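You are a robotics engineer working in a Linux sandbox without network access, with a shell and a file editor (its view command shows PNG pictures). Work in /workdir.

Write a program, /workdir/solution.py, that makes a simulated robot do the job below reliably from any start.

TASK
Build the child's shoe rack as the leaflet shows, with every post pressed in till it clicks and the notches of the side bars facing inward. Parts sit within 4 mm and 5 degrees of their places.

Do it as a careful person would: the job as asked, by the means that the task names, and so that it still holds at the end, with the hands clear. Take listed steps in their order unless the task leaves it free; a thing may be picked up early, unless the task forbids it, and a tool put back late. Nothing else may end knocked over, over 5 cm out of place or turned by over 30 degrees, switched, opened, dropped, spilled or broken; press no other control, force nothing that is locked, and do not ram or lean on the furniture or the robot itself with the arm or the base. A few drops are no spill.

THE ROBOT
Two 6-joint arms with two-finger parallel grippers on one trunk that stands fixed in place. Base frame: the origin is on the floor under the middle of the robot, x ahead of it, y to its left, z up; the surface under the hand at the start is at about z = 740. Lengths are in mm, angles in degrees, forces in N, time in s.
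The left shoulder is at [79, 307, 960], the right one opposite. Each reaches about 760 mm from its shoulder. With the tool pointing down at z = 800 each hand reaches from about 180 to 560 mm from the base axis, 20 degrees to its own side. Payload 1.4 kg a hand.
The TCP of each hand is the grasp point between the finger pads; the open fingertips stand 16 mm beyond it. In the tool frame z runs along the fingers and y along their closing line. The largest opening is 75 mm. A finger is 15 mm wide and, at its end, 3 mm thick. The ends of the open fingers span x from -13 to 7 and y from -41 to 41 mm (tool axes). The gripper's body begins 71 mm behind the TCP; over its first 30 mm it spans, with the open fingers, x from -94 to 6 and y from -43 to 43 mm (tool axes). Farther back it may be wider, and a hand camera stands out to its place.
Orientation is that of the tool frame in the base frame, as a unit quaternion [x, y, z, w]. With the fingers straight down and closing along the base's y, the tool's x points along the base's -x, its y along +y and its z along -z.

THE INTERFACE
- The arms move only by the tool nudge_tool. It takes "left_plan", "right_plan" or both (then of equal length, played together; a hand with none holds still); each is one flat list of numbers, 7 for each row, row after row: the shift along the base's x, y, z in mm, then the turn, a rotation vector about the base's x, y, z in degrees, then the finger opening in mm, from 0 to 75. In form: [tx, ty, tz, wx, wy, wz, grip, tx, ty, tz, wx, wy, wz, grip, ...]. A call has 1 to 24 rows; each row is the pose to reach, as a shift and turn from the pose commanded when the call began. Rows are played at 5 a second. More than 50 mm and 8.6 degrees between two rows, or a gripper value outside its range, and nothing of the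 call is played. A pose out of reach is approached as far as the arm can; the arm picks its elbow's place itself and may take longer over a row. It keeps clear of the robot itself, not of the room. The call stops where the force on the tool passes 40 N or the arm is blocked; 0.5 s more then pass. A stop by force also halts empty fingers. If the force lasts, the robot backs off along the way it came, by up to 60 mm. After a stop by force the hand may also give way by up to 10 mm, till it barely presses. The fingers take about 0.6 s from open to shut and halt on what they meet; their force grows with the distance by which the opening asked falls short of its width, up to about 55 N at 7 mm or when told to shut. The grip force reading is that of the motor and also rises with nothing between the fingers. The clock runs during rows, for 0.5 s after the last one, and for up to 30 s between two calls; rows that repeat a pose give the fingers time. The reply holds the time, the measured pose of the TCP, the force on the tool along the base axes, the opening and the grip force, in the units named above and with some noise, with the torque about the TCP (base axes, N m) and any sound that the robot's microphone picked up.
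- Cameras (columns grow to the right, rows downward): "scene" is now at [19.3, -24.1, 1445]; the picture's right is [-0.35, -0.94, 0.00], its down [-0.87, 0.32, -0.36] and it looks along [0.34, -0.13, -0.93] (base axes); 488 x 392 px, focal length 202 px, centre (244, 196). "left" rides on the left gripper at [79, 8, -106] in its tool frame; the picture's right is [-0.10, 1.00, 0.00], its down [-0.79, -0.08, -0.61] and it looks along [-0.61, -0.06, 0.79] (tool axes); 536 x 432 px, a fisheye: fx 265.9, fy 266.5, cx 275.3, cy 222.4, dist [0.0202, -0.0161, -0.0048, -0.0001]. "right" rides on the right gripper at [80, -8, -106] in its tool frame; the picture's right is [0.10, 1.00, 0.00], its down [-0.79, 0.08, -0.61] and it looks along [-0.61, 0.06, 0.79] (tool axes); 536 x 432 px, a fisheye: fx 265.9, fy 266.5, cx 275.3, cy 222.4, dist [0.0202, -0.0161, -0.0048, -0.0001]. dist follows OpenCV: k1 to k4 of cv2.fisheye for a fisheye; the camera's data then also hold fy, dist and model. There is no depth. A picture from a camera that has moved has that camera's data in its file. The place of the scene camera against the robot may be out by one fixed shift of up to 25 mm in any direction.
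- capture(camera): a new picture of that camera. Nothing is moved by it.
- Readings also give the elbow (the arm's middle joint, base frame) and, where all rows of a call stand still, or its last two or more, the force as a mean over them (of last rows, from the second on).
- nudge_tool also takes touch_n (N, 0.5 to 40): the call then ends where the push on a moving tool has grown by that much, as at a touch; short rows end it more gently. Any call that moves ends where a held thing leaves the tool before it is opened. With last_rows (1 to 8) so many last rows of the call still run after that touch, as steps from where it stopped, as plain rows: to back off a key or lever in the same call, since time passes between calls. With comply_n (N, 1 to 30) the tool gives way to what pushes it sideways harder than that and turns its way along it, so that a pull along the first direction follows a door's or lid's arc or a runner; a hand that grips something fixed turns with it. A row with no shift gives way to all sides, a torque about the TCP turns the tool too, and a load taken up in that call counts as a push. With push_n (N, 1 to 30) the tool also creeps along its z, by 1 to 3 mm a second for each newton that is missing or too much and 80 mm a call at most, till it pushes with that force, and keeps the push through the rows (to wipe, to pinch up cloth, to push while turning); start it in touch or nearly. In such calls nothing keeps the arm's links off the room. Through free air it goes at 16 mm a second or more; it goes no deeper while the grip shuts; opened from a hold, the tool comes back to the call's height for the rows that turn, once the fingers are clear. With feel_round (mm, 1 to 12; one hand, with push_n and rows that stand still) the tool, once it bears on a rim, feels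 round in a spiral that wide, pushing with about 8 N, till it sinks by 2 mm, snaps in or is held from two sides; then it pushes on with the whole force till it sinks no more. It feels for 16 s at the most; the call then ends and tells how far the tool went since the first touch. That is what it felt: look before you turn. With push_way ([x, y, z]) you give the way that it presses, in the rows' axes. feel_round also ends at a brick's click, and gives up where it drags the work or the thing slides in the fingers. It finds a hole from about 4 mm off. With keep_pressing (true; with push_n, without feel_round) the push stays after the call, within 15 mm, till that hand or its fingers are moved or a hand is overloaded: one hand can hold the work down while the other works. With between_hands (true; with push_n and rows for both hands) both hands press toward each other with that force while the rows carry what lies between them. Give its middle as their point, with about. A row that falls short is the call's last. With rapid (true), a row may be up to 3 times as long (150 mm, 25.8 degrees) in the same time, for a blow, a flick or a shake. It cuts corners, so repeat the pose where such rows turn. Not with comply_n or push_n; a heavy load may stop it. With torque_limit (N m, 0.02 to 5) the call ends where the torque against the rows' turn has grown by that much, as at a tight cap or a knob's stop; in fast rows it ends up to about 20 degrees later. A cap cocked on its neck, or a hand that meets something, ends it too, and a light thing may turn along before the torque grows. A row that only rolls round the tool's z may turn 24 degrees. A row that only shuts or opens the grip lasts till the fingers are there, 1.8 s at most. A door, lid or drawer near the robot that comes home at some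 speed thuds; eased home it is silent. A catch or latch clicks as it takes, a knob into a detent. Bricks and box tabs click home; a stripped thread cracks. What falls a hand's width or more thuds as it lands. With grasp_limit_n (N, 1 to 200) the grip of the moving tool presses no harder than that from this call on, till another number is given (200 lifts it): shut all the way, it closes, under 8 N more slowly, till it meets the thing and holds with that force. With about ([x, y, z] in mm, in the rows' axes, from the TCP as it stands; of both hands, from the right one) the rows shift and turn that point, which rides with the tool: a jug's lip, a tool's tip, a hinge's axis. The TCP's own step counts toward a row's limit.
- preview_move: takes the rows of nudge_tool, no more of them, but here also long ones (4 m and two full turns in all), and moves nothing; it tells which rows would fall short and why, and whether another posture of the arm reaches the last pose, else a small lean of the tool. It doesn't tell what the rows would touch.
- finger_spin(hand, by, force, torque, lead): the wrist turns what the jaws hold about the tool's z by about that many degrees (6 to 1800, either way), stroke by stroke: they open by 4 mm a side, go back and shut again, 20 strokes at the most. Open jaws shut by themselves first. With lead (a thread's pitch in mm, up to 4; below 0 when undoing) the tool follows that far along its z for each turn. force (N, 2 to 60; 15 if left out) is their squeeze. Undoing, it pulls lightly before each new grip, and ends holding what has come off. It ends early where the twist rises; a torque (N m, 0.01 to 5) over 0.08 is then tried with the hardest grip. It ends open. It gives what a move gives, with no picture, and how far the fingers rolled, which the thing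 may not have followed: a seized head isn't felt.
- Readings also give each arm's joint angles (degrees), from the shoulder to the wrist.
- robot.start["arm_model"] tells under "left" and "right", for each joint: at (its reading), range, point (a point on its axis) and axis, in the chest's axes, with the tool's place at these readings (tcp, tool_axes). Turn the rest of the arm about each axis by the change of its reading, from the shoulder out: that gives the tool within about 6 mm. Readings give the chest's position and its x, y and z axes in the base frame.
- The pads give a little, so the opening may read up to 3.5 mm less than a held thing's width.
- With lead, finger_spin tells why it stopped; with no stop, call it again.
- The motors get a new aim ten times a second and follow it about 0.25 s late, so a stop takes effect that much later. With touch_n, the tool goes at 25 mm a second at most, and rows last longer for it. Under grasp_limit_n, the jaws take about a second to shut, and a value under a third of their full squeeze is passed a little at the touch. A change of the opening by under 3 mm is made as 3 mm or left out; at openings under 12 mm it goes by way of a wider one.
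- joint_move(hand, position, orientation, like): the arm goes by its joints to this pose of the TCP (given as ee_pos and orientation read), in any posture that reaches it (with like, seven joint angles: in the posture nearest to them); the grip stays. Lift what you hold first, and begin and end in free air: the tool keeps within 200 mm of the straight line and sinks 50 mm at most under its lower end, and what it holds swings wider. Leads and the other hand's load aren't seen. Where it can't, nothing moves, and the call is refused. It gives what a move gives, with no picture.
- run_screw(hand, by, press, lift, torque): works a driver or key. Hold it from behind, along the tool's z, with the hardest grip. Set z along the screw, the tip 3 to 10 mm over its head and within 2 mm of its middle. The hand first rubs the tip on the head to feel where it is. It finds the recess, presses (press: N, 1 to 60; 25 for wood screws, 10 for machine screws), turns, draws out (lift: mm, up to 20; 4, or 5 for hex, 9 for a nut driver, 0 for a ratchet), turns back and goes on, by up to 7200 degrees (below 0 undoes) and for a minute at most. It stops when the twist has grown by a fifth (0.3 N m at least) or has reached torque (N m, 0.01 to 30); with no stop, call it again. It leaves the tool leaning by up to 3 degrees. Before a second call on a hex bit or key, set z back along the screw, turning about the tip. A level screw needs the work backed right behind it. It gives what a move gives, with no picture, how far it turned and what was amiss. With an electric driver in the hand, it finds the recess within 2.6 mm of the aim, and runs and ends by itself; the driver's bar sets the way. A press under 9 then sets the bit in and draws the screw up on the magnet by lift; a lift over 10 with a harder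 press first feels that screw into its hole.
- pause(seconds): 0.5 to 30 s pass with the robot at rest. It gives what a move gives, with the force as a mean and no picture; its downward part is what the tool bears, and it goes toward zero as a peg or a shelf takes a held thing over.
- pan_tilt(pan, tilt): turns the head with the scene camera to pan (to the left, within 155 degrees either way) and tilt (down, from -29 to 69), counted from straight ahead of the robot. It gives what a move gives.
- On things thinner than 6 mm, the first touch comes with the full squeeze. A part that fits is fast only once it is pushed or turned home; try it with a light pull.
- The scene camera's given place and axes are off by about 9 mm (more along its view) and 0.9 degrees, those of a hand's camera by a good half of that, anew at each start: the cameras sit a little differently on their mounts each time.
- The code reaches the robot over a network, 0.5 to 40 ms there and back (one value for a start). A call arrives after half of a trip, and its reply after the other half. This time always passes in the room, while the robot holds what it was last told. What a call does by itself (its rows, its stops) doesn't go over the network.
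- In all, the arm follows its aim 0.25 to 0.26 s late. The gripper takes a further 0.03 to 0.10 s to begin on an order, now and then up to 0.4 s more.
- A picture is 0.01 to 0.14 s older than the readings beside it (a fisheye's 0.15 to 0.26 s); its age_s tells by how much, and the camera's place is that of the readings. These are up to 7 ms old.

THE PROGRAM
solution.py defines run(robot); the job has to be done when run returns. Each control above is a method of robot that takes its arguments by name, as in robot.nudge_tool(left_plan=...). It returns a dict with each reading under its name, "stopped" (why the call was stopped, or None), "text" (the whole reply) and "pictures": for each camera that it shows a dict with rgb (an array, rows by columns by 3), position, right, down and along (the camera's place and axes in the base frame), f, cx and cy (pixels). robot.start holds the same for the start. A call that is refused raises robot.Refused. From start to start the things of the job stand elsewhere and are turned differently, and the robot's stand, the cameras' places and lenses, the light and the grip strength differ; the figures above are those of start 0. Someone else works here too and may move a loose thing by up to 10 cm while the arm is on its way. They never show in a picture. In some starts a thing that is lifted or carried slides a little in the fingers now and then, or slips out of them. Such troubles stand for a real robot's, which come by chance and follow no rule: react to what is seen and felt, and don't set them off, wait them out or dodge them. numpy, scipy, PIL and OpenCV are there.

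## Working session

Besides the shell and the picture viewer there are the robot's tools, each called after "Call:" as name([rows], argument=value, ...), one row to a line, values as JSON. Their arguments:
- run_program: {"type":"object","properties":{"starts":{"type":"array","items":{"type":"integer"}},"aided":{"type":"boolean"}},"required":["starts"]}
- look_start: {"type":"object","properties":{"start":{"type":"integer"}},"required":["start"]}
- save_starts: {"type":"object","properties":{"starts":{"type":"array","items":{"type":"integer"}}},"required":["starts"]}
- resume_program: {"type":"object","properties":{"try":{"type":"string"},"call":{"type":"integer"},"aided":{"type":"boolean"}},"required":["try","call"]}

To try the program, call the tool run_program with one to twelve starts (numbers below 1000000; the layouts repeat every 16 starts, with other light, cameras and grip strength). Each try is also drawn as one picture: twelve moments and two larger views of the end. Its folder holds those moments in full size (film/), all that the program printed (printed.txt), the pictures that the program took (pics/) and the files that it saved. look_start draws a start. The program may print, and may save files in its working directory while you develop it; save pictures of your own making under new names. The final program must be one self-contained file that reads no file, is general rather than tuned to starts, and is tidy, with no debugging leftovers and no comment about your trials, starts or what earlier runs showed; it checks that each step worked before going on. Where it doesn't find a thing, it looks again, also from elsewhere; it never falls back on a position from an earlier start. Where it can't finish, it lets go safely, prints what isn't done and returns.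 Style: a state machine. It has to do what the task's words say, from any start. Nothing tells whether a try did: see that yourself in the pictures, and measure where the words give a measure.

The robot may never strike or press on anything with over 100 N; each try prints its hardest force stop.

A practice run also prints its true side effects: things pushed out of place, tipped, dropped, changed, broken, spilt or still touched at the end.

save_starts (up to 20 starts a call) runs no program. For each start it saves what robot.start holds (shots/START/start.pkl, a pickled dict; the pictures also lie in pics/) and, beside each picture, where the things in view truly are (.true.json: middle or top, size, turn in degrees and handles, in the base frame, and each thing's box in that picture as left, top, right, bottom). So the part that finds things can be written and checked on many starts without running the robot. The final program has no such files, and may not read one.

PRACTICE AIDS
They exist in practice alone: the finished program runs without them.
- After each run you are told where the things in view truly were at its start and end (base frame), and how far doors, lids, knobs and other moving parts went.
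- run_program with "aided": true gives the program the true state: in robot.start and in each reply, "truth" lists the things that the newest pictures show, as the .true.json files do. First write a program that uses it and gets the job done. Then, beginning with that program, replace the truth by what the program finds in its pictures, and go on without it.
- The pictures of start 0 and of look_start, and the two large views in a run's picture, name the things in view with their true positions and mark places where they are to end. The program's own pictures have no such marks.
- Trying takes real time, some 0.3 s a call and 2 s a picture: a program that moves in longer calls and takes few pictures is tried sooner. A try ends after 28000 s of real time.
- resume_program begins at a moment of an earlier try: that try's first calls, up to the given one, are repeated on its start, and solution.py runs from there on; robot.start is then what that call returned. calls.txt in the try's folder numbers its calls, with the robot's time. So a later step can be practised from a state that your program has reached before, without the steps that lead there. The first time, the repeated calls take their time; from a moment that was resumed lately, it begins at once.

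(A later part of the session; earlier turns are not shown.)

```bash
cd /workdir && cat > dev/x.py <<'E'
from ed import sub
sub('src/e_room.py', '''    def own_gap(self, balls):
        """How far the hand of an arm's body is from the trunk and from that arm's shoulder."""
        hand = balls[..., :-LINK_BALLS, :]
        return np.minimum(ball_gaps(hand, balls[..., -3:, :]) + 20, np.min(self.trunk(hand[..., :3]) - hand[..., 3], -1))
''', '''    def own_gap(self, hand, q, balls):
        """How far a hand is from its shoulder, and from being stopped at the trunk.

        The robot guards its trunk by its own readings, and as if the hand were wide open.
        """
        guard, room = (part[:-7] for part in hand_balls(WIDE))
        centres = apply(self.belief.kin[hand].forward(q - self.belief.errors[hand][:6]), guard[:, :3])
        spare = np.min(self.trunk(centres + 10 * UP) - guard[:, 3] - 6 - 2 * room, -1)
        return np.minimum(ball_gaps(balls[..., :-LINK_BALLS, :], balls[..., -3:, :]) + 20, 2 * spare)
''', "gaps = np.minimum(gaps, self.own_gap(balls))", "gaps = np.minimum(gaps, self.own_gap(hand, q, balls))")
sub('src/g_plan.py', '''                cost[i] += 12 * ((kin.margin(aim) < 0) | (self.room.own_gap(self.room.body(hand, aim, opening)) < 0))
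''', '''                cramped = self.room.own_gap(hand, aim, self.room.body(hand, aim, opening)) < 0
                cost[i] += 12 * (cramped | (kin.margin(aim) < 0))
''')
sub('src/d_sight.py', '''        """Whether both ends of a find are in view; and for a post, that it isn't a stretch of something longer."""
        if kind is POST:
            hue = sample(view.signal(kind.colour), view.pixels(apply(X, np.outer([-72, -46, 46, 72], UP))))
            if np.abs(np.diff(hue))[::2].min() < 0.15:
                return False
''', '''        """Whether both ends of a find are in view, a post isn't a stretch of something longer, and a bar has its hue."""
        if kind is POST:
            hue = sample(view.signal(kind.colour), view.pixels(apply(X, np.outer([-72, -46, 46, 72], UP))))
            if np.abs(np.diff(hue))[::2].min() < 0.15:
                return False
        if kind in BARS:
            red, green, _ = np.log(sample(view.rgb, view.pixels(apply(X, kind.balls[None, :, :3])))[0] + 10).T
            if np.percentile(green - red if kind.colour == "teal" else red - green - 0.12, 65) < 0.2:
                return False
''', '''            places = [place for place in self.candidates(view, missing[0], depths) if place[0] < depths[1] - 50]
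''', '''            deepest = depths[1] - (20 if kind in BARS else 50)
            places = [place for place in self.candidates(view, missing[0], depths) if place[0] < deepest]
''', "is_whole(view, kind, fit.pose)", "is_plausible(view, kind, fit.pose)", "def is_whole", "def is_plausible")
E
(cd dev && python x.py) && python dev/t110.py 26.14 16,48,52 12 | grep -v "score 0.[0-3]" | cut -c1-110; python dev/t75.py 26.14 26.3 22.6 | cut -c1-330
```

```text
16 left window 651.9374241863181 -7.851786771042725
   [615.94 368.    85.  ] score 0.82 (77, array([611.87, 368.92, 740.07]))
[('middle side bar', [616.0, 365.0, 760.0], -178.0), ('middle side bar', [353.0, 330.0, 760.0], 83.0), ('top s
48 left window 651.9374241863181 -7.851786771042725
[('middle side bar', [616.0, 365.0, 760.0], -178.0), ('middle side bar', [353.0, 330.0, 760.0], 83.0), ('top s
52 left window 651.9374241863181 -7.851786771042725
   [615.94 368.    90.  ] score 0.80 (136, array([616.32, 372.23, 739.31]))
[('middle side bar', [616.0, 365.0, 760.0], -178.0), ('middle side bar', [353.0, 330.0, 760.0], 83.0), ('top s
26.14 8 l 13 po7:85 po5:79 po6:96 po3:112 po10:90 po4:113 po9:69
26.14 12 l 13 po5:93 po6:102 po9:103 po10:82
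26.14 16 l 14 po4:98 po3:108 po5:109 po6:101 po8:79 po9:77 po10:79 po7:65
26.14 20 r 14 po7:61
26.14 24 r 21 ra15:103 ra16:103 ra17:87 ra18:99 ra19:102 ra20:97
26.14 28 r 21 ra17:86 ra18:92 ra19:95 ra20:87 ra16:94 ra15:95
26.14 32 l 21 po10:90 po4:113 po3:105 po6:99 po5:82 po9:67 po8:120 ra20:77
26.14 36 l 21 ra20:91 ra19:91 ra18:73 ra17:87 ra16:80 ra15:80
26.14 40 l 21 po3:96 po7:83 po4:118 po8:105 po5:101 po9:69 po10:92 po6:100 ra20:108 ra19:105 ra18:90 ra17:90
26.14 44 l 21 po3:104 po7:98 po4:112 po8:84 ra20:103 ra15:75
26.14 48 l 21 po6:109 po5:114 po4:111 po9:71 po8:81 po3:107 po7:89 po10:58
26.14 52 l 21 po6:100 po10:94 po5:91 po4:78 po3:77 po9:100 po7:114
    m [ 4.3  5.5 -0.1] e [ 0.1  7.3 -0.1] e [1.7 4.  0.1] ra[6.5 5.7 0.1] ra[6.9 5.7 0.1] ra[6.3 5.6 0.1] id[0.9 4.7 0.3] id[2.2 4.1 0.2] ra[6.7 5.6 0.1] ra[7.1 5.6 0.1] ra[7.5 5.6 0.1] po[ 1.   5.5 -0.2] po[ 1.5  5.8 -0.2] po[ 1.7  6.  -0.3] po[ 1.8  6.3 -0.4] po[ 1.2  5.7 -0.1] misses [0, 0, 0, 0, 0, 0, 0, 0, 0, 0, 0, 0, 0, 0,
26.3 8 l 13 po3:96 po7:109 po8:100 po4:110 po6:90
26.3 12 l 13 po5:105 po6:111 po10:110
26.3 16 l 14 po4:88 po5:94 po3:99 po6:112 po8:106 po9:83 po7:83 po10:111
26.3 20 r 21 po7:95 po8:95 po9:100 po4:64 ra18:87 ra17:101 ra20:93 ra19:96 ra16:99 ra15:96
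26.3 24 r 21 ra19:98 ra20:89 ra18:85 ra17:102 ra16:102 ra15:97
26.3 27 r 21 ra19:95 ra20:92 ra18:87 ra17:101 ra16:101 ra15:100
26.3 31 l 21 po10:77 po6:105 po9:102
26.3 35 l 21 ra20:103 ra19:101 ra18:105 ra15:88
26.3 39 l 21 ra20:105 ra15:67
26.3 43 l 21 po3:97 po7:86 po8:73 po4:112 ra20:102 ra15:93
26.3 47 l 21 po6:112 po5:102 po4:97 po9:80 po3:105 po8:85 po7:77 po10:66
26.3 51 l 21 po6:110 po5:101 po10:75 po9:88 po8:77 po4:90 po7:93
    m [-0.6 -5.3 -0. ] e [ 4.7 -4.8  0. ] e [ 3.1 -5.1  0. ] ra[-4.3 -5.9 -0. ] ra[-4.8 -5.8  0. ] ra[-5.5 -5.7  0. ] id[ 1.6 -8.7  0.1] id[ 1.8 -4.6  0.3] ra[-6.  -5.7  0.1] ra[-6.6 -5.7  0.1] ra[-7.1 -5.7  0.1] po[ 4.3 -6.6 -0.1] po[ 2.7 -6.6 -0.1] po[ 2.  -6.3 -0.1] po[ 1.6 -6.5 -0.2] po[ 4.3 -7.   0. ] misses [0, 0, 0, 0, 0,
22.6 8 l 12 po3:98 po7:87 po8:103 po6:97 po4:101 po5:110 po10:109
22.6 12 l 12 po6:107 po10:103
22.6 16 l 13 po6:95 po5:100 po4:95 po10:111 po3:98 po9:96 po8:88 po7:108
22.6 20 r 14 po7:106 po6:96 po10:107
22.6 24 r 21 ra15:107 ra16:108 ra17:100 ra18:106 ra19:111 ra20:105
22.6 28 r 21 ra16:101 ra17:98 ra18:102 ra19:104 ra20:101 ra15:97 po7:105 po5:69 po9:3 po6:106
    m [ 3.3 -6.1 -0.1] e [12.3 -4.4 -0. ] e [ 3.3 -2.1 -0. ] ra[-1.1 -4.7  0. ] ra[-1.9 -4.8  0. ] ra[-2.7 -4.9  0. ] id[11.1 -4.9  0.3] id[ 9.  -4.8  0.2] ra[-3.5 -4.9  0. ] ra[-4.3 -4.9  0. ] ra[-5.1 -4.9  0.1] po[10.4 -8.4 -0. ] po[ 9.4 -8.4 -0. ] po[ 8.4 -8.4 -0. ] po[ 7.4 -8.5 -0. ] po[10.4 -9.3 -0. ] misses [0, 0, 0, 0, 0,
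```

```bash
cd /workdir && cat dev/fk.sh; sed -n 1,200p dev/fake.py | cut -c1-220
```

```text
#!/bin/bash
# fk.sh flip  (background, both cores)
export OMP_NUM_THREADS=1
python fake.py $1 0 1 2 3 4 5 6 7 > f0.txt 2>&1 & sleep 2; python fake.py $1 8 9 10 11 12 13 14 15 > f1.txt 2>&1; wait; ./fs.sh
from common import *
import traceback
LAY=pickle.load(open('/workdir/dev/layouts.pkl','rb'))
class Fake:
    class Refused(Exception): pass
    def __init__(s,n):
        s.start=pickle.load(open(f'/workdir/shots/{n}/start.pkl','rb')); s.k={h:Kinematics(s.start,h) for h in HANDS}
        s.q={h:np.array(s.start[h+'_joint angles'])[JOINTS]*DEG for h in HANDS}; s.cmd={h:s.k[h].forward(s.q[h]) for h in HANDS}; s.w={h:75. for h in HANDS}; s.calls=s.pics=s.rows=0; s.pressing=False; s.worst=(99,); s.rn
    def preview_move(s,**kw): return {'text':'every row is in reach'}
    def capture(s,camera): s.pics+=1; return {'pictures':s.start['pictures']}
    def nudge_tool(s,**kw):
        (k,plan),=kw.items(); h=k[:-5]; rows=np.reshape(plan,(-1,7)); s.calls+=1; s.rows+=len(rows); kin=s.k[h]; arm=s.job.arms[h]; last=s.cmd[h]; b=s.job.belief
        assert len(rows)<=24 and np.isfinite(rows).all()
        noise=s.rng.normal(0,.35,3)
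        for r in rows:
            T=pose(expm(r[3:6]*DEG)@s.cmd[h][:3,:3],s.cmd[h][:3,3]+r[:3]+noise); d=between(last,T); last=T
            assert norm(d[:3])<50 and norm(d[3:])<8.6*DEG,d
            a=kin.inverse(T)
            if kin.margin(a)<-0.5 and (np.isnan(a).any() or np.minimum(a-kin.limits[:,0],kin.limits[:,1]-a).min()<0): print('   ROW OUT OF REACH',s.job.state,h,a/DEG); a=np.nan_to_num(a,nan=0)+np.isnan(a)*s.q[h]
            f=Arm.FRICTION+np.eye(6)[1]*.085*DEG*abs(kin.weight_torque(s.q[h])[1]); a=a-(arm.rest(s.q[h])-arm.middle-s.q[h])
            if not s.pressing: s.q[h]=np.clip(s.q[h],a-f,a+f)
            if s.job.room.low is not None and not s.pressing:
                m=s.job.move; ig=[m.part] if m and not m.part.hand==h else []
                c=s.job.room.clearance(h,s.q[h]+b.joint_error(h,s.q[h],arm.sides),s.w[h],None,ig)
                if c<s.worst[0]: s.worst=(round(float(c)),s.job.state,s.job.seat.name,h)
        s.cmd[h]=last; g=rows[-1,6]
        if g>0: s.w[h]=g
        elif s.w[h]>28:
            p=s.job.move.part; y=np.abs(s.k[h].forward(s.q[h])[:3,1]@b.where(p)[:3,:3]); s.w[h]=(p.kind.width if p.kind.round or y[0]>y[2] else 25)-3
        return s.pause(0)
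    def pause(s,seconds):
        r={'text':'','stopped':None}
        for h in HANDS:
            T=s.k[h].forward(s.q[h]); q=np.zeros(7); q[JOINTS]=s.q[h]/DEG
            r.update({h+'_joint angles':q,h+'_ee_pos':T[:3,3],h+'_orientation':Rotation.from_matrix(T[:3,:3]).as_quat(),h+'_grip_width':s.w[h]})
        return r
def run(n,flip=0,verbose=False,prepare=None):
    L=LAY[n]; rb=Fake(n); job=rb.job=Job(rb); b=job.belief; t0=time.time(); log=[]
    def discover(view,depths):
        if b.shelf.pose is None: b.put(b.shelf,L['shelf'],spread(1,.1))
        elif b.things[1].pose is None:
            for t,k in zip(b.things[1:3],('block','holder')):
                b.put(t,L[k],spread(1,.1)); kind,slots,d=STORES[t.kind]
                for p,x in zip(b.of(kind),slots[::-1]): b.put(p,t.pose@x,d,t)
            for p,x in zip(b.of(RAIL)[::-1],L['loose rails']): b.put(p,x,spread(1,.1))
            for kind,k in((MIDDLE_BAR,'middle'),(TOP_BAR,'top')):
                for i,(p,x) in enumerate(zip(b.of(kind),L[k])): b.put(p,x@turn('z',180*(flip>>i&1)),spread(1,.1))
            if prepare: prepare(job)
    def follow(view,t):
        if t.kind is RAIL and (t.hand or t.built): return
        X=inv(b.camera(view.name))@b.where(t); P,o=job.sight.outline(view,t.kind,X,job.sight.surroundings(view.name,[t]))
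        if len(P)<12: return
        uv,nn,mv=view.linearise(X,P,o); J=(nn[:,None]@mv)[:,0]; H=J.T@J*4*min(1,80/len(J)); H=np.linalg.inv(np.eye(6)+H@(spread([.9,.9,.3],.15) if t.kind is RAIL else spread(.2,.15)))@H
        b.observe_thing(view.name,t,Fit(X,H,np.zeros(6),1,len(P))); t.seen+=1
    vote=job.sight.vote_on_rail
    def vote_on_rail(v,*a):
        r=[.08*(x!=0) for x in vote(v,*a)]; log.append('v%d%d'%(r[0]>0,r[1]>0)); return r
    job.sight.vote_on_rail=vote_on_rail; job.sight.discover=discover; job.sight.follow=follow; job.sight.back_of_table=lambda v:L['wall'][[0,2]]; job.sight.find_fingers=lambda h,v:True
    for a in job.arms.values():
        def press(q,p,f,a=a): rb.pressing=True; Arm.press(a,q,p,f); a.clicks+=1
        def relax(q,a=a): Arm.relax(a,q); rb.pressing=False
        a.press,a.relax=press,relax
    for name in 'survey choose review search pick carry hand_over set_down fit lay secure press check_bar check_rails recover finish'.split():
        def wrap(name=name,f=getattr(job,name)):
            job.state=name; t=time.time(); m=job.move
            if name in('pick','hand_over','set_down','fit','lay'): log.append((m.part.kind.name[0].upper() if name=='pick' else '')+name[0]+m.hand[0]+('%.0f'%m.cost if name in('pick','fit') else ''))
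            r=f()
            if verbose: print('  ',job.seat.name,name,'%.1fs'%(time.time()-t),rb.calls,rb.pics,job.move and (job.move.hand,round(job.move.cost,1),job.move.tool[:3,3],job.move.tool[:3,2]))
            return r
        setattr(job,name,wrap)
    try: job.run()
    except Exception: traceback.print_exc()
    print(f'L{n}',f'{time.time()-t0:.0f}s calls',rb.calls,'pics',rb.pics,'rows',rb.rows,'worst',rb.worst,' '.join(log),flush=True)
    return job
if __name__=='__main__':
    for a in sys.argv[2:]: run(int(a),int(sys.argv[1][0]),'v' in sys.argv[1])
    import resource; print('MB',resource.getrusage(resource.RUSAGE_SELF).ru_maxrss//1024)
```

```bash
cd /workdir/dev && cp f0.txt f0_old.txt; cp f1.txt f1_old.txt; cat fs.sh; timeout 570 ./fk.sh 0 | cut -c1-330
```

```text
cat /workdir/dev/f0.txt /workdir/dev/f1.txt | uniq -c | sed -e 's/Not done: \([^,]*\),.*/Not done: \1/' -e 's/Ppl[0-4] fl[0-4] //g' -e 's/Ppr[0-4] fr[0-4] //g' -e 's/Rpr[0-4] fr[0-4] //g' | grep -v "is built"
```

```bash
cd /workdir/dev && pgrep -fa fake.py; ./fs.sh | cut -c1-330
```

```text
      1 L0 54s calls 285 pics 94 rows 2552 worst (2, 'pick', 'upper middle rail', 'right') Mpr6 fr2 Mpl6 fl3 Rpr1 lr Rpr1 lr Rpr1 lr v11 v11 v11 v11 v11 v11 Tpl7 sl Tpl2 fl1 Tpl10 sl Tpr2 fr0 Rpr3 lr Rpr5 lr Rpr5 lr v11 v11 v11 v11 v11 v11
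      1 L1 70s calls 296 pics 98 rows 2579 worst (-1, 'set_down', 'upper far left post', 'left') Mpl6 sl Mpl1 fl0 Mpl2 fl0 Rpr3 lr Rpr3 lr Rpr2 lr v11 v11 v11 v11 v11 v11 Tpl10 sl Tpl9 sl Tpr2 fr0 Tpl2 fl0 Rpr9 lr Rpr8 lr Rpr10 lr v11 v11 v11 v11 v11 v11
      1 L2 67s calls 306 pics 97 rows 2724 worst (1, 'pick', 'upper near rail', 'right') Mpl6 sl Tpl20 sl Mpl3 fl0 Mpl4 fl2 Rpr2 lr Rpr2 lr Rpr1 lr v11 v11 v11 v11 v11 v11 Tpl7 sl Tpr1 fr0 Tpl4 fl3 Rpr5 lr Rpr7 lr Rpr7 lr v11 v11 v11 v11 v11 v11
      1 L3 82s calls 287 pics 97 rows 2608 worst (-4, 'pick', 'upper middle rail', 'right') Ppr6 fr1 Mpr3 fr0 Mpl3 fl0 Rpr2 lr Rpr2 lr Rpr2 lr v11 v11 v11 v11 v11 v11 Ppl7 hl fr0 Ppl7 hl fr0 Tpr5 fr0 Tpl17 sl Tpl2 fl1 Rpr8 lr Rpr7 lr Rpr6 lr v11 v11 v11 v11 v11 v11
      1 L4 63s calls 297 pics 99 rows 2621 worst (-2, 'pick', 'upper middle rail', 'right') Ppl7 hl fr0 Mpl5 fl1 Mpl6 sl Mpl1 fl0 Rpr3 lr Rpr2 lr Rpr2 lr v11 v11 v11 v11 v11 v11 Tpl7 sl Ppl7 hl fr0 Tpl2 fl0 Tpr2 fr0 Rpr8 lr Rpr8 lr Rpr8 lr v11 v11 v11 v11 v11 v11
      1 L5 79s calls 316 pics 102 rows 2873 worst (1, 'pick', 'right top bar', 'right') Mpl7 sl Mpl13 sl Ppl12 hl fr4 Mpl1 fl0 Mpr2 fr0 Rpr1 lr Rpr1 lr Rpr2 lr v11 v11 v11 v11 v11 v11 Tpl9 sl Tpl11 sl Ppr5 fr0 Ppl5 fl1 Tpl1 fl0 Tpr3 fr0 Rpr5 lr Rpr5 lr Rpr6 lr v11 v11 v11 v11 v11 v11
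      1 L6 63s calls 292 pics 99 rows 2575 worst (-2, 'pick', 'upper far rail', 'right') Mpl8 sl Ppl7 fl6 Mpl1 fl0 Mpr1 fr0 Rpr5 lr Rpr5 lr Rpr3 lr v11 v11 v11 v11 v11 v11 Tpl7 sl Ppl10 hl fr2 Tpl1 fl0 Tpr3 fr0 Rpr11 lr Rpr10 lr Rpr10 lr v11 v11 v11 v11 v11 v11
      1 L7 89s calls 308 pics 101 rows 2714 worst (-2, 'pick', 'right top bar', 'right') Mpl7 sl Mpl9 sl Ppl6 fl5 Mpl1 fl0 Mpr2 fr0 Rpr3 lr Rpr2 lr Rpr1 lr v11 v11 v11 v11 v11 v11 Tpl7 sl Tpl9 sl Ppl7 hl fr1 Tpl2 fl0 Tpr2 fr0 Rpr8 lr Rpr7 lr Rpr10 lr v11 v11 v11 v11 v11 v11
      1 MB 542
      1 L8 188s calls 295 pics 99 rows 2601 worst (1, 'pick', 'upper middle rail', 'right') Mpl6 sl Tpl56 sl Mpl1 fl0 Mpr1 fr0 Tpr10 sr Rpr2 lr Rpr2 lr Rpr2 lr v11 v11 v11 v11 v11 v11 Ppl7 hl fr0 Tpl1 fl0 Tpr3 fr0 Rpr8 lr Rpr7 lr Rpr9 lr v11 v11 v11 v11 v11 v11
      1 L9 89s calls 314 pics 102 rows 2789 worst (3, 'pick', 'upper far rail', 'right') Mpl9 sl Ppl7 hl fr1 Mpl2 fl1 Mpr4 fr0 Rpr2 lr Rpr2 lr Rpr2 lr v11 v11 v11 v11 v11 v11 Tpl12 sl Tpl7 sl Ppl8 hl fr1 Ppl5 fl4 Tpr2 fr0 Tpl2 fl0 Rpr7 lr Rpr6 lr Rpr6 lr v11 v11 v11 v11 v11 v11
      1 L10 72s calls 298 pics 99 rows 2650 worst (-2, 'pick', 'upper far left post', 'right') Mpl8 sl Mpr1 fr0 Mpr2 fr1 Rpr1 lr Rpr1 lr Rpr1 lr v11 v11 v11 v11 v11 v11 Tpl6 sl Tpr12 sr Ppl7 hl fr0 Tpr1 fr0 Tpl1 fl0 Rpr4 lr Rpr6 lr Rpr5 lr v11 v11 v11 v11 v11 v11
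      1 L11 69s calls 304 pics 101 rows 2671 worst (-1, 'pick', 'upper near rail', 'right') Mpl7 sl Ppl7 hl fr1 Ppl7 hl fr0 Mpl1 fl0 Mpr1 fr0 Rpr2 lr Rpr2 lr Rpr2 lr v11 v11 v11 v11 v11 v11 Ppl10 hl fr2 Ppl9 hl fr0 Tpl2 fl0 Tpr5 fr0 Rpr5 lr Rpr6 lr Rpr6 lr v11 v11 v11 v11 v11 v11
      1 L12 80s calls 300 pics 97 rows 2688 worst (-6, 'pick', 'right top bar', 'right') Mpl9 sl Mpl1 fl0 Mpl4 fl1 Rpr2 lr Rpr1 lr Rpr1 lr v11 v11 v11 v11 v11 v11 Tpl11 sl Tpl12 sl Tpl2 fl0 Tpr3 fr0 Rpr7 lr Rpr6 lr Rpr6 lr v11 v11 v11 v11 v11 v11
```

```bash
cd /workdir/dev && cat f0_old.txt f1_old.txt | grep -E "^L(2|8|12|5) " | sed -e 's/Ppl[0-4] fl[0-4] //g' -e 's/Ppr[0-4] fr[0-4] //g' | cut -c1-300; cat > t117.py <<'E'
from common import *
LAY=pickle.load(open('/workdir/dev/layouts.pkl','rb'))
for n in range(16):
    L=LAY[n]; print(n,'sh',L['shelf'][:2,3].round(),' '.join(f'{k[0]}{x[:2,3].round()}{heading(x[:3,1]):.0f}' for k in('middle','top') for x in L[k]))
E
python t117.py; (OMP_NUM_THREADS=1 python fake.py 0 13 14 > f2.txt 2>&1 & sleep 2; OMP_NUM_THREADS=1 python fake.py 0 15 > f3.txt 2>&1; wait; cat f2.txt f3.txt | sed -e 's/Ppl[0-4] fl[0-4] //g' -e 's/Ppr[0-4] fr[0-4] //g' | cut -c1-300)
```

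```text
L2 59s calls 290 pics 119 rows 2783 worst (2, 'pick', 'upper middle rail', 'right') Mpl6 sl Mpl6 sl Mpr1 fr0 Mpl3 fl0 Rpr2 fr1 Rpr2 fr1 Rpr1 fr1 Tpl10 sl Tpl7 sl Tpr1 fr0 Tpl2 fl0 Rpr5 fr3 Rpr6 fr2 Rpr5 fr2
L5 61s calls 286 pics 120 rows 2747 worst (-1, 'pick', 'right top bar', 'right') Mpl7 sl Mpl10 sl Tpl8 sl Mpl1 fl0 Mpr2 fr0 Rpr1 fr1 Rpr1 fr1 Rpr1 fr0 Tpl9 sl Ppr5 fr0 Tpl3 fl0 Tpr3 fr0 Rpr4 fr1 Rpr4 fr1 Rpr5 fr1
L8 65s calls 280 pics 119 rows 2633 worst (0, 'pick', 'upper near rail', 'right') Mpl6 sl Tpl18 sl Mpl1 fl0 Mpr1 fr0 Rpr2 fr1 Rpr2 fr0 Rpr2 fr1 Tpl7 sl Ppl7 hl fr0 Tpl1 fl0 Tpr2 fr0 Rpr7 fr3 Rpr6 fr3 Rpr6 fr2
L12 54s calls 284 pics 119 rows 2707 worst (0, 'pick', 'upper far left post', 'left') Mpl9 sl Mpl1 fl0 Mpl2 fl0 Rpr2 fr2 Rpr1 fr1 Rpr1 fr1 Tpl8 sl Tpl12 sl Tpr2 fr0 Tpl2 fl0 Rpr7 fr6 Rpr6 fr2 Rpr5 fr1
0 sh [ 357. -115.] m[251. 298.]-2 m[241. 139.]-174 t[241. 203.]5 t[287.  86.]178
1 sh [392.  93.] m[281. 538.]108 m[299. 392.]-178 t[379. 509.]-92 t[320. 292.]180
2 sh [369.  33.] m[289. 489.]156 m[244. 280.]162 t[242. 395.]5 t[214.  43.]89
3 sh [451. -72.] m[449. 381.]119 m[415. 200.]-173 t[677. 175.]80 t[414. 143.]178
4 sh [447. -34.] m[379. 434.]-117 m[388. 208.]173 t[421. 300.]-3 t[590. 407.]-3
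5 sh [317. -78.] m[240. 380.]-111 m[246. 206.]180 t[271. 262.]-4 t[261. 150.]5
6 sh [494.  57.] m[428. 493.]174 m[331.  82.]-103 t[393. 428.]-7 t[399. 326.]26
7 sh [424. -10.] m[275. 436.]-90 m[320. 252.]180 t[301. 304.]4 t[332. 209.]-179
8 sh [409.   1.] m[347. 482.]49 m[367. 289.]-1 t[364. 351.]-5 t[589. 109.]-56
9 sh [429.  -1.] m[442. 485.]-80 m[345. 290.]-177 t[380. 359.]4 t[344. 240.]180
10 sh [390. -49.] m[278. 316.]173 m[245. 111.]83 t[296. 254.]2 t[530.  -5.]-96
11 sh [469. -39.] m[411. 423.]29 m[428. 253.]175 t[395. 314.]8 t[419. 197.]-179
12 sh [351.  36.] m[273. 462.]111 m[236. 295.]-179 t[257. 347.]3 t[270. 242.]180
13 sh [487. -35.] m[409. 396.]-8 m[417. 204.]-172 t[387. 326.]2 t[347.  -8.]74
14 sh [438.  10.] m[616. 365.]-88 m[353. 330.]173 t[363. 391.]-6 t[370. 215.]176
15 sh [375.   3.] m[278. 487.]37 m[310. 297.]-161 t[321. 384.]177 t[321. 222.]-178
The rack is built.
L13 80s calls 287 pics 99 rows 2573 worst (-2, 'pick', 'upper middle rail', 'right') Ppl7 hl fr1 Mpl2 fl0 Mpr4 fr0 Rpr3 lr Rpr3 lr Rpr2 lr v11 v11 v11 v11 v11 v11 Tpl8 sl Ppl7 hl fr1 Ppl7 fl4 Tpl2 fl1 Tpr3 fr0 Rpr5 lr Rpr8 lr Rpr7 lr v11 v11 v11 v11 v11 v11
The rack is built.
L14 89s calls 280 pics 95 rows 2466 worst (1, 'pick', 'right top bar', 'right') Mpl5 fl1 Mpl19 fl0 Rpr3 lr Rpr3 lr Rpr2 lr v11 v11 v11 v11 v11 v11 Tpl12 sl Ppl7 hl fr1 Tpl1 fl0 Tpr5 fr0 Rpr5 lr Rpr8 lr Rpr7 lr v11 v11 v11 v11 v11 v11
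MB 491
The rack is built.
L15 113s calls 306 pics 98 rows 2752 worst (1, 'set_down', 'lower far left post', 'left') Mpl11 sl Mpl1 fl0 Mpr3 fr0 Rpr2 lr Rpr1 lr Rpr1 lr v11 v11 v11 v11 v11 v11 Tpl10 sl Tpl6 sl Tpl7 sl Ppl7 fl3 Tpr1 fr0 Tpl2 fl0 Rpr5 lr Rpr6 lr Rpr6 lr v11 v11 v11 v11 v11 v11
MB 485
```

```bash
cd /workdir/dev && grep -E "^#[0-9]+ (pick|set_down|hand_over).*(bar|post \('.*, [1-9][0-9]\.)" ../runs/025_start8/trace.txt | cut -c1-170; cat ../runs/025_start8/printed.txt | cut -c1-150; cat > t118.py <<'E'
from fake import *
import fake
def prepare(job):
    f=job.rescue
    def rescue():
        r=f()
        if r and r[1].part.kind is TOP_BAR:
            dump_obj(job,'/tmp/l8.pkl'); print('rescue',r[1].cost,r[1].part.pose[:3,3],r[1].tool[:3,3],r[1].tool[:3,2],job.planner.easiest(r[1].part,'pick').cost); raise SystemExit
        return r
    job.rescue=rescue
fake.run(8,0,False,prepare)
E
python t118.py
```

```text
#44 pick: lower far left post ('left', 19.1, array([580.3, 112.1, 768.3]), array([ 0.4, -0.2, -0.9]))
#51 set_down: lower far left post ('left', 13.4, array([388.4, 455.3, 768.2]), array([ 0.3,  0.1, -0.9]))
#178 pick: right middle bar ('right', 0.7, array([293.7,  28.8, 764.2]), array([-0. ,  0.3, -1. ]))
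#211 pick: left middle bar ('left', 0.7, array([358.4, 292.5, 763.8]), array([ 0.3, -0. , -1. ]))
#507 pick: left top bar ('left', 1.3, array([355.1, 354.5, 762.7]), array([ 0.5, -0. , -0.9]))
#540 pick: right top bar ('right', 2.3, array([287.8, 108.6, 761.1]), array([ 0. ,  0.7, -0.7]))
lower far right post: stopped in row 6 (left hand): the arm was blocked; the commanded pose is now the measured one
upper far right post: stopped in row 10 (left hand): the arm was blocked; the commanded pose is now the measured one
The rack is built.
calls 653 real 2089 {'preview_move': 87, 'preview_move n': 90, 'nudge_tool': 1486, 'nudge_tool n': 356, 'capture': 239, 'capture n': 110, 'pause': 160
lower far left post, choose: Can't get local object 'run.<locals>.press'
lower far left post, choose: Can't get local object 'run.<locals>.press'
lower far right post, choose: Can't get local object 'run.<locals>.press'
right top bar, choose: no hand can bring a top bar there
right top bar, choose: no hand can bring a top bar there
right top bar, choose: no hand can bring a top bar there
right top bar, choose: no hand can bring a top bar there
right top bar, choose: no hand can bring a top bar there
right top bar, choose: no hand can bring a top bar there
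right top bar, choose: no hand can bring a top bar there
right top bar, choose: no hand can bring a top bar there
right top bar, choose: no hand can bring a top bar there
right top bar, choose: no hand can bring a top bar there
right top bar, choose: no hand can bring a top bar there
Not done: right top bar, upper far rail, upper middle rail, upper near rail
L8 268s calls 227 pics 80 rows 2000 worst (4, 'pick', 'right middle bar', 'right') Mpl6 sl Ppl1 fl1 Ppl4 fl3 Ppl0 fl0 Ppl1 fl1 Mpl1 fl0 Mpr1 fr0 Rpr2 lr Rpr2 lr Rpr2 lr v11 v11 v11 v11 v11 v11 Ppl1 fl0 Ppl7 hl fr0 Ppl1 fl0 Ppl2 fl1 Tpl1 fl0
```

```bash
cd /workdir/dev && cat > t118.py <<'E'
from fake import *
import fake
def prepare(job):
    f=job.rescue
    def rescue():
        r=f()
        bar=job.belief.things[14]
        hs=sorted(job.planner.holds(bar,'pick'),key=lambda h:h[1].cost)[:5]
        print('rescue',r and (r[1].part.kind.name,r[1].cost),[ (m.hand,round(m.cost,1),round(g.cost,1),g.opening) for g,m in hs],job.room.window,job.room.leaflet_end)
        if r and r[1].part.kind is TOP_BAR:
            seats,future=job.future_of(TOP_BAR); room=job.room
            with room.foreseen(future[0],()): spots=job.planner.spots(bar)
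            print(len(spots))
            for g,m in hs:
                cost,T=job.planner.options(m.hand,bar,[g],spots,'pick'); print(m.cost,np.sort(cost[:,0])[:5])
                kin=job.belief.kin[m.hand]; q=kin.inverse(np.array([shifted(m.tool,d*UP) for d in (0,22,65)])); print('  margin',kin.margin(q),'clear',room.clearance(m.hand,q,m.opening,ignore=[bar],alone=True),room.own_gap(m.hand,q,room.body(m.hand,q,38)))
            raise SystemExit
        return r
    job.rescue=rescue
fake.run(8,0,False,prepare)
E
python t118.py
```

```text
rescue ('middle bar', np.float64(5.515608942013115)) [('left', np.float64(3.5), 2.5, 38), ('left', np.float64(6.6), 4.3, 38), ('left', np.float64(9.1), 6.2, 38), ('left', np.float64(9.9), 6.2, 38), ('right', np.float64(10.4), 6.2, 38)] 651.0 -20.0
rescue ('top bar', np.float64(55.88056814615887)) [('left', np.float64(3.5), 2.5, 38), ('left', np.float64(6.6), 4.3, 38), ('left', np.float64(9.1), 6.2, 38), ('left', np.float64(9.9), 6.2, 38), ('right', np.float64(10.4), 6.2, 38)] 651.0 -20.0
97
3.5193792194958826 [0.72 0.72 0.72 0.73 0.73]
  margin [40.95 39.64 35.28] clear [ 6.99 17.28 17.28] [345.28 339.6  330.79]
6.618387104698708 [1.89 1.9  1.9  1.9  1.9 ]
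  margin [52.88 52.09 49.12] clear [ 3.8  25.8  36.03] [340.23 334.98 325.92]
9.130248244196634 [2.45 2.45 2.46 2.49 2.5 ]
  margin [18.   17.02 11.74] clear [ 2.68  8.51 17.05] [327.71 322.86 315.76]
9.948111768871396 [3.29 3.29 3.29 3.3  3.35]
  margin [61.66 61.38 59.53] clear [ 1.18 23.18 41.85] [328.09 326.98 321.41]
10.369519551670354 [3.53 4.09  inf  inf  inf]
  margin [22.96 22.55 19.25] clear [ 2.67  8.53 17.03] [391.15 390.08 390.23]
```

```bash
cd /workdir/dev && cat > x.py <<'E'
from ed import sub
sub('src/g_plan.py', '''        """The next move toward standing a bar where it is easy to bring to its seat in the future."""
''', '''        """The next move toward standing a bar where it is easy to bring to its seat in the future.

        By then the table will have more room, so no grasp counts as a dead end.
        """
''', '''            onward = self.relays(bar, grasps, self.seatings(bar, grasps, seat)[0], dict.fromkeys(HANDS, False), spots, ())[1]
''', '''            value = {hand: cost.clip(max=12) for hand, cost in self.seatings(bar, grasps, seat)[0].items()}
            onward = self.relays(bar, grasps, value, dict.fromkeys(HANDS, False), spots, ())[1]
''')
E
python x.py; grep -E "^#[0-9]+ (pick|set_down|hand_over).*(bar|post \('.*, [1-9][0-9]\.)" ../runs/025_start2/trace.txt | cut -c1-170; cat > t118.py <<'E'
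from fake import *
import fake
def prepare(job):
    f=job.take_hold
    def take_hold(m):
        kin=job.belief.kin[m.hand]; room=job.room; q=kin.inverse(np.array([shifted(m.tool,d*UP) for d in (0,22,65)]))
        own=room.own_gap(m.hand,q,room.body(m.hand,q,38))
        if own.min()<25: print(' ',m.part.kind.name,m.hand,round(m.cost,1),m.tool[:3,3],m.tool[:3,2],'own',own)
        return f(m)
    job.take_hold=take_hold
for n in sys.argv[1:]: fake.run(int(n),0,False,prepare)
E
export OMP_NUM_THREADS=1; (python t118.py 2 10 0 > f2.txt 2>&1 & sleep 2; python t118.py 8 12 5 > f3.txt 2>&1; wait; cat f2.txt f3.txt | sed -e 's/Ppl[0-4] fl[0-4] //g' -e 's/Ppr[0-4] fr[0-4] //g' -e 's/v11 //g' | cut -c1-300)
```

```text
#164 pick: left middle bar ('left', 3.0, array([294.2, 483.8, 764.8]), array([-0.,  0., -1.]))
#196 pick: right middle bar ('left', 4.3, array([218.4, 266.2, 762.5]), array([-0.1, -0.5, -0.9]))
#251 set_down: right middle bar ('left', 8.4, array([383.2, 469.7, 771.4]), array([ 0.3,  0.4, -0.8]))
#260 pick: right middle bar ('left', 5.0, array([363.3, 460. , 762.3]), array([ 0.4,  0.2, -0.9]))
#268 pick: right middle bar ('left', 27.0, array([336.4, 441.6, 758.4]), array([ 0.5,  0.3, -0.8]))
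#279 hand_over: right middle bar ('left', 18.1, array([ 297.5,   61.5, 1085.7]), array([ 0.4, -0.6, -0.7]))
#294 hand_over: right middle bar ('right', 12.0, array([ 375.5,  -54.9, 1060.3]), array([0.8, 0.6, 0. ]))
#410 pick: upper far left post ('left', 14.6, array([236.4, 393.2, 766.3]), array([-0.3, -0. , -1. ]))
#417 set_down: upper far left post ('left', 13.8, array([325.2, 386.9, 765.8]), array([-0.2, -0.2, -1. ]))
#598 pick: right top bar ('right', 1.4, array([246.4,  35.6, 762.5]), array([ 0. ,  0.5, -0.9]))
#631 pick: left top bar ('left', 1.4, array([230.2, 445.8, 762.8]), array([-0.2,  0.5, -0.9]))
  top bar left 20.3 [217.99  45.33 769.09] [-0.44  0.01 -0.9 ] own [17.67 17.67 17.67]
  middle bar left 3.2 [293.02 487.21 765.  ] [-0.  0. -1.] own [20.94 31.09 86.95]
The rack is built.
L2 89s calls 306 pics 97 rows 2724 worst (1, 'pick', 'upper near rail', 'right') Mpl6 sl Tpl20 sl Mpl3 fl0 Mpl4 fl2 Rpr2 lr Rpr2 lr Rpr1 lr Tpl7 sl Tpr1 fr0 Tpl4 fl3 Rpr5 lr Rpr7 lr Rpr7 lr v11
  middle bar right 2.1 [244.29 105.23 762.26] [ 0.06  0.5  -0.87] own [18.99 18.99 29.58]
The rack is built.
L10 107s calls 298 pics 99 rows 2650 worst (-2, 'pick', 'upper far left post', 'right') Mpl8 sl Mpr1 fr0 Mpr2 fr1 Rpr1 lr Rpr1 lr Rpr1 lr Tpl6 sl Tpr12 sr Ppl7 hl fr0 Tpr1 fr0 Tpl1 fl0 Rpr4 lr Rpr6 lr Rpr5 lr v11
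The rack is built.
L0 84s calls 285 pics 94 rows 2552 worst (2, 'pick', 'upper middle rail', 'right') Mpr6 fr2 Mpl6 fl3 Rpr1 lr Rpr1 lr Rpr1 lr Tpl7 sl Tpl2 fl1 Tpl10 sl Tpr2 fr0 Rpr3 lr Rpr5 lr Rpr5 lr v11
The rack is built.
L8 95s calls 301 pics 99 rows 2691 worst (1, 'pick', 'upper middle rail', 'right') Mpl6 sl Tpl21 sl Mpl1 fl0 Mpr1 fr0 Rpr2 lr Rpr2 lr Rpr2 lr Tpl8 sl Ppl7 hl fr0 Tpl1 fl0 Tpr3 fr0 Rpr8 lr Rpr7 lr Rpr9 lr v11
  middle bar left 9.4 [234.63 294.98 769.36] [-0.17 -0.   -0.98] own [18.76 16.01 16.04]
  middle bar left 3.6 [237.47 -14.25 762.26] [ 0.08 -0.49 -0.87] own [ 4.35  4.35 17.33]
The rack is built.
L12 118s calls 300 pics 97 rows 2688 worst (-6, 'pick', 'right top bar', 'right') Mpl9 sl Mpl1 fl0 Mpl4 fl1 Rpr2 lr Rpr1 lr Rpr1 lr Tpl11 sl Tpl12 sl Tpl2 fl0 Tpr3 fr0 Rpr7 lr Rpr6 lr Rpr6 lr v11
  middle bar left 12.7 [238.11 375.07 763.72] [ 0.09  0.24 -0.97] own [11.94 11.94 29.16]
  top bar right 3.2 [243.3  268.05 760.72] [ 0.09  0.7  -0.71] own [14.37 14.37 18.72]
The rack is built.
L5 100s calls 316 pics 102 rows 2873 worst (1, 'pick', 'right top bar', 'right') Mpl7 sl Mpl13 sl Ppl12 hl fr4 Mpl1 fl0 Mpr2 fr0 Rpr1 lr Rpr1 lr Rpr2 lr Tpl9 sl Tpl11 sl Ppr5 fr0 Ppl5 fl1 Tpl1 fl0 Tpr3 fr0 Rpr5 lr Rpr5 lr Rpr6 lr v11
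```

```bash
cd /workdir && rm -rf src_bak_028 && cp -r src src_bak_028 && ./mk.sh && awk 'length>130' src/*.py | head; df -h /workdir | tail -1
```

```text
/dev/vda        252G  8.8G   73G  11% /
```

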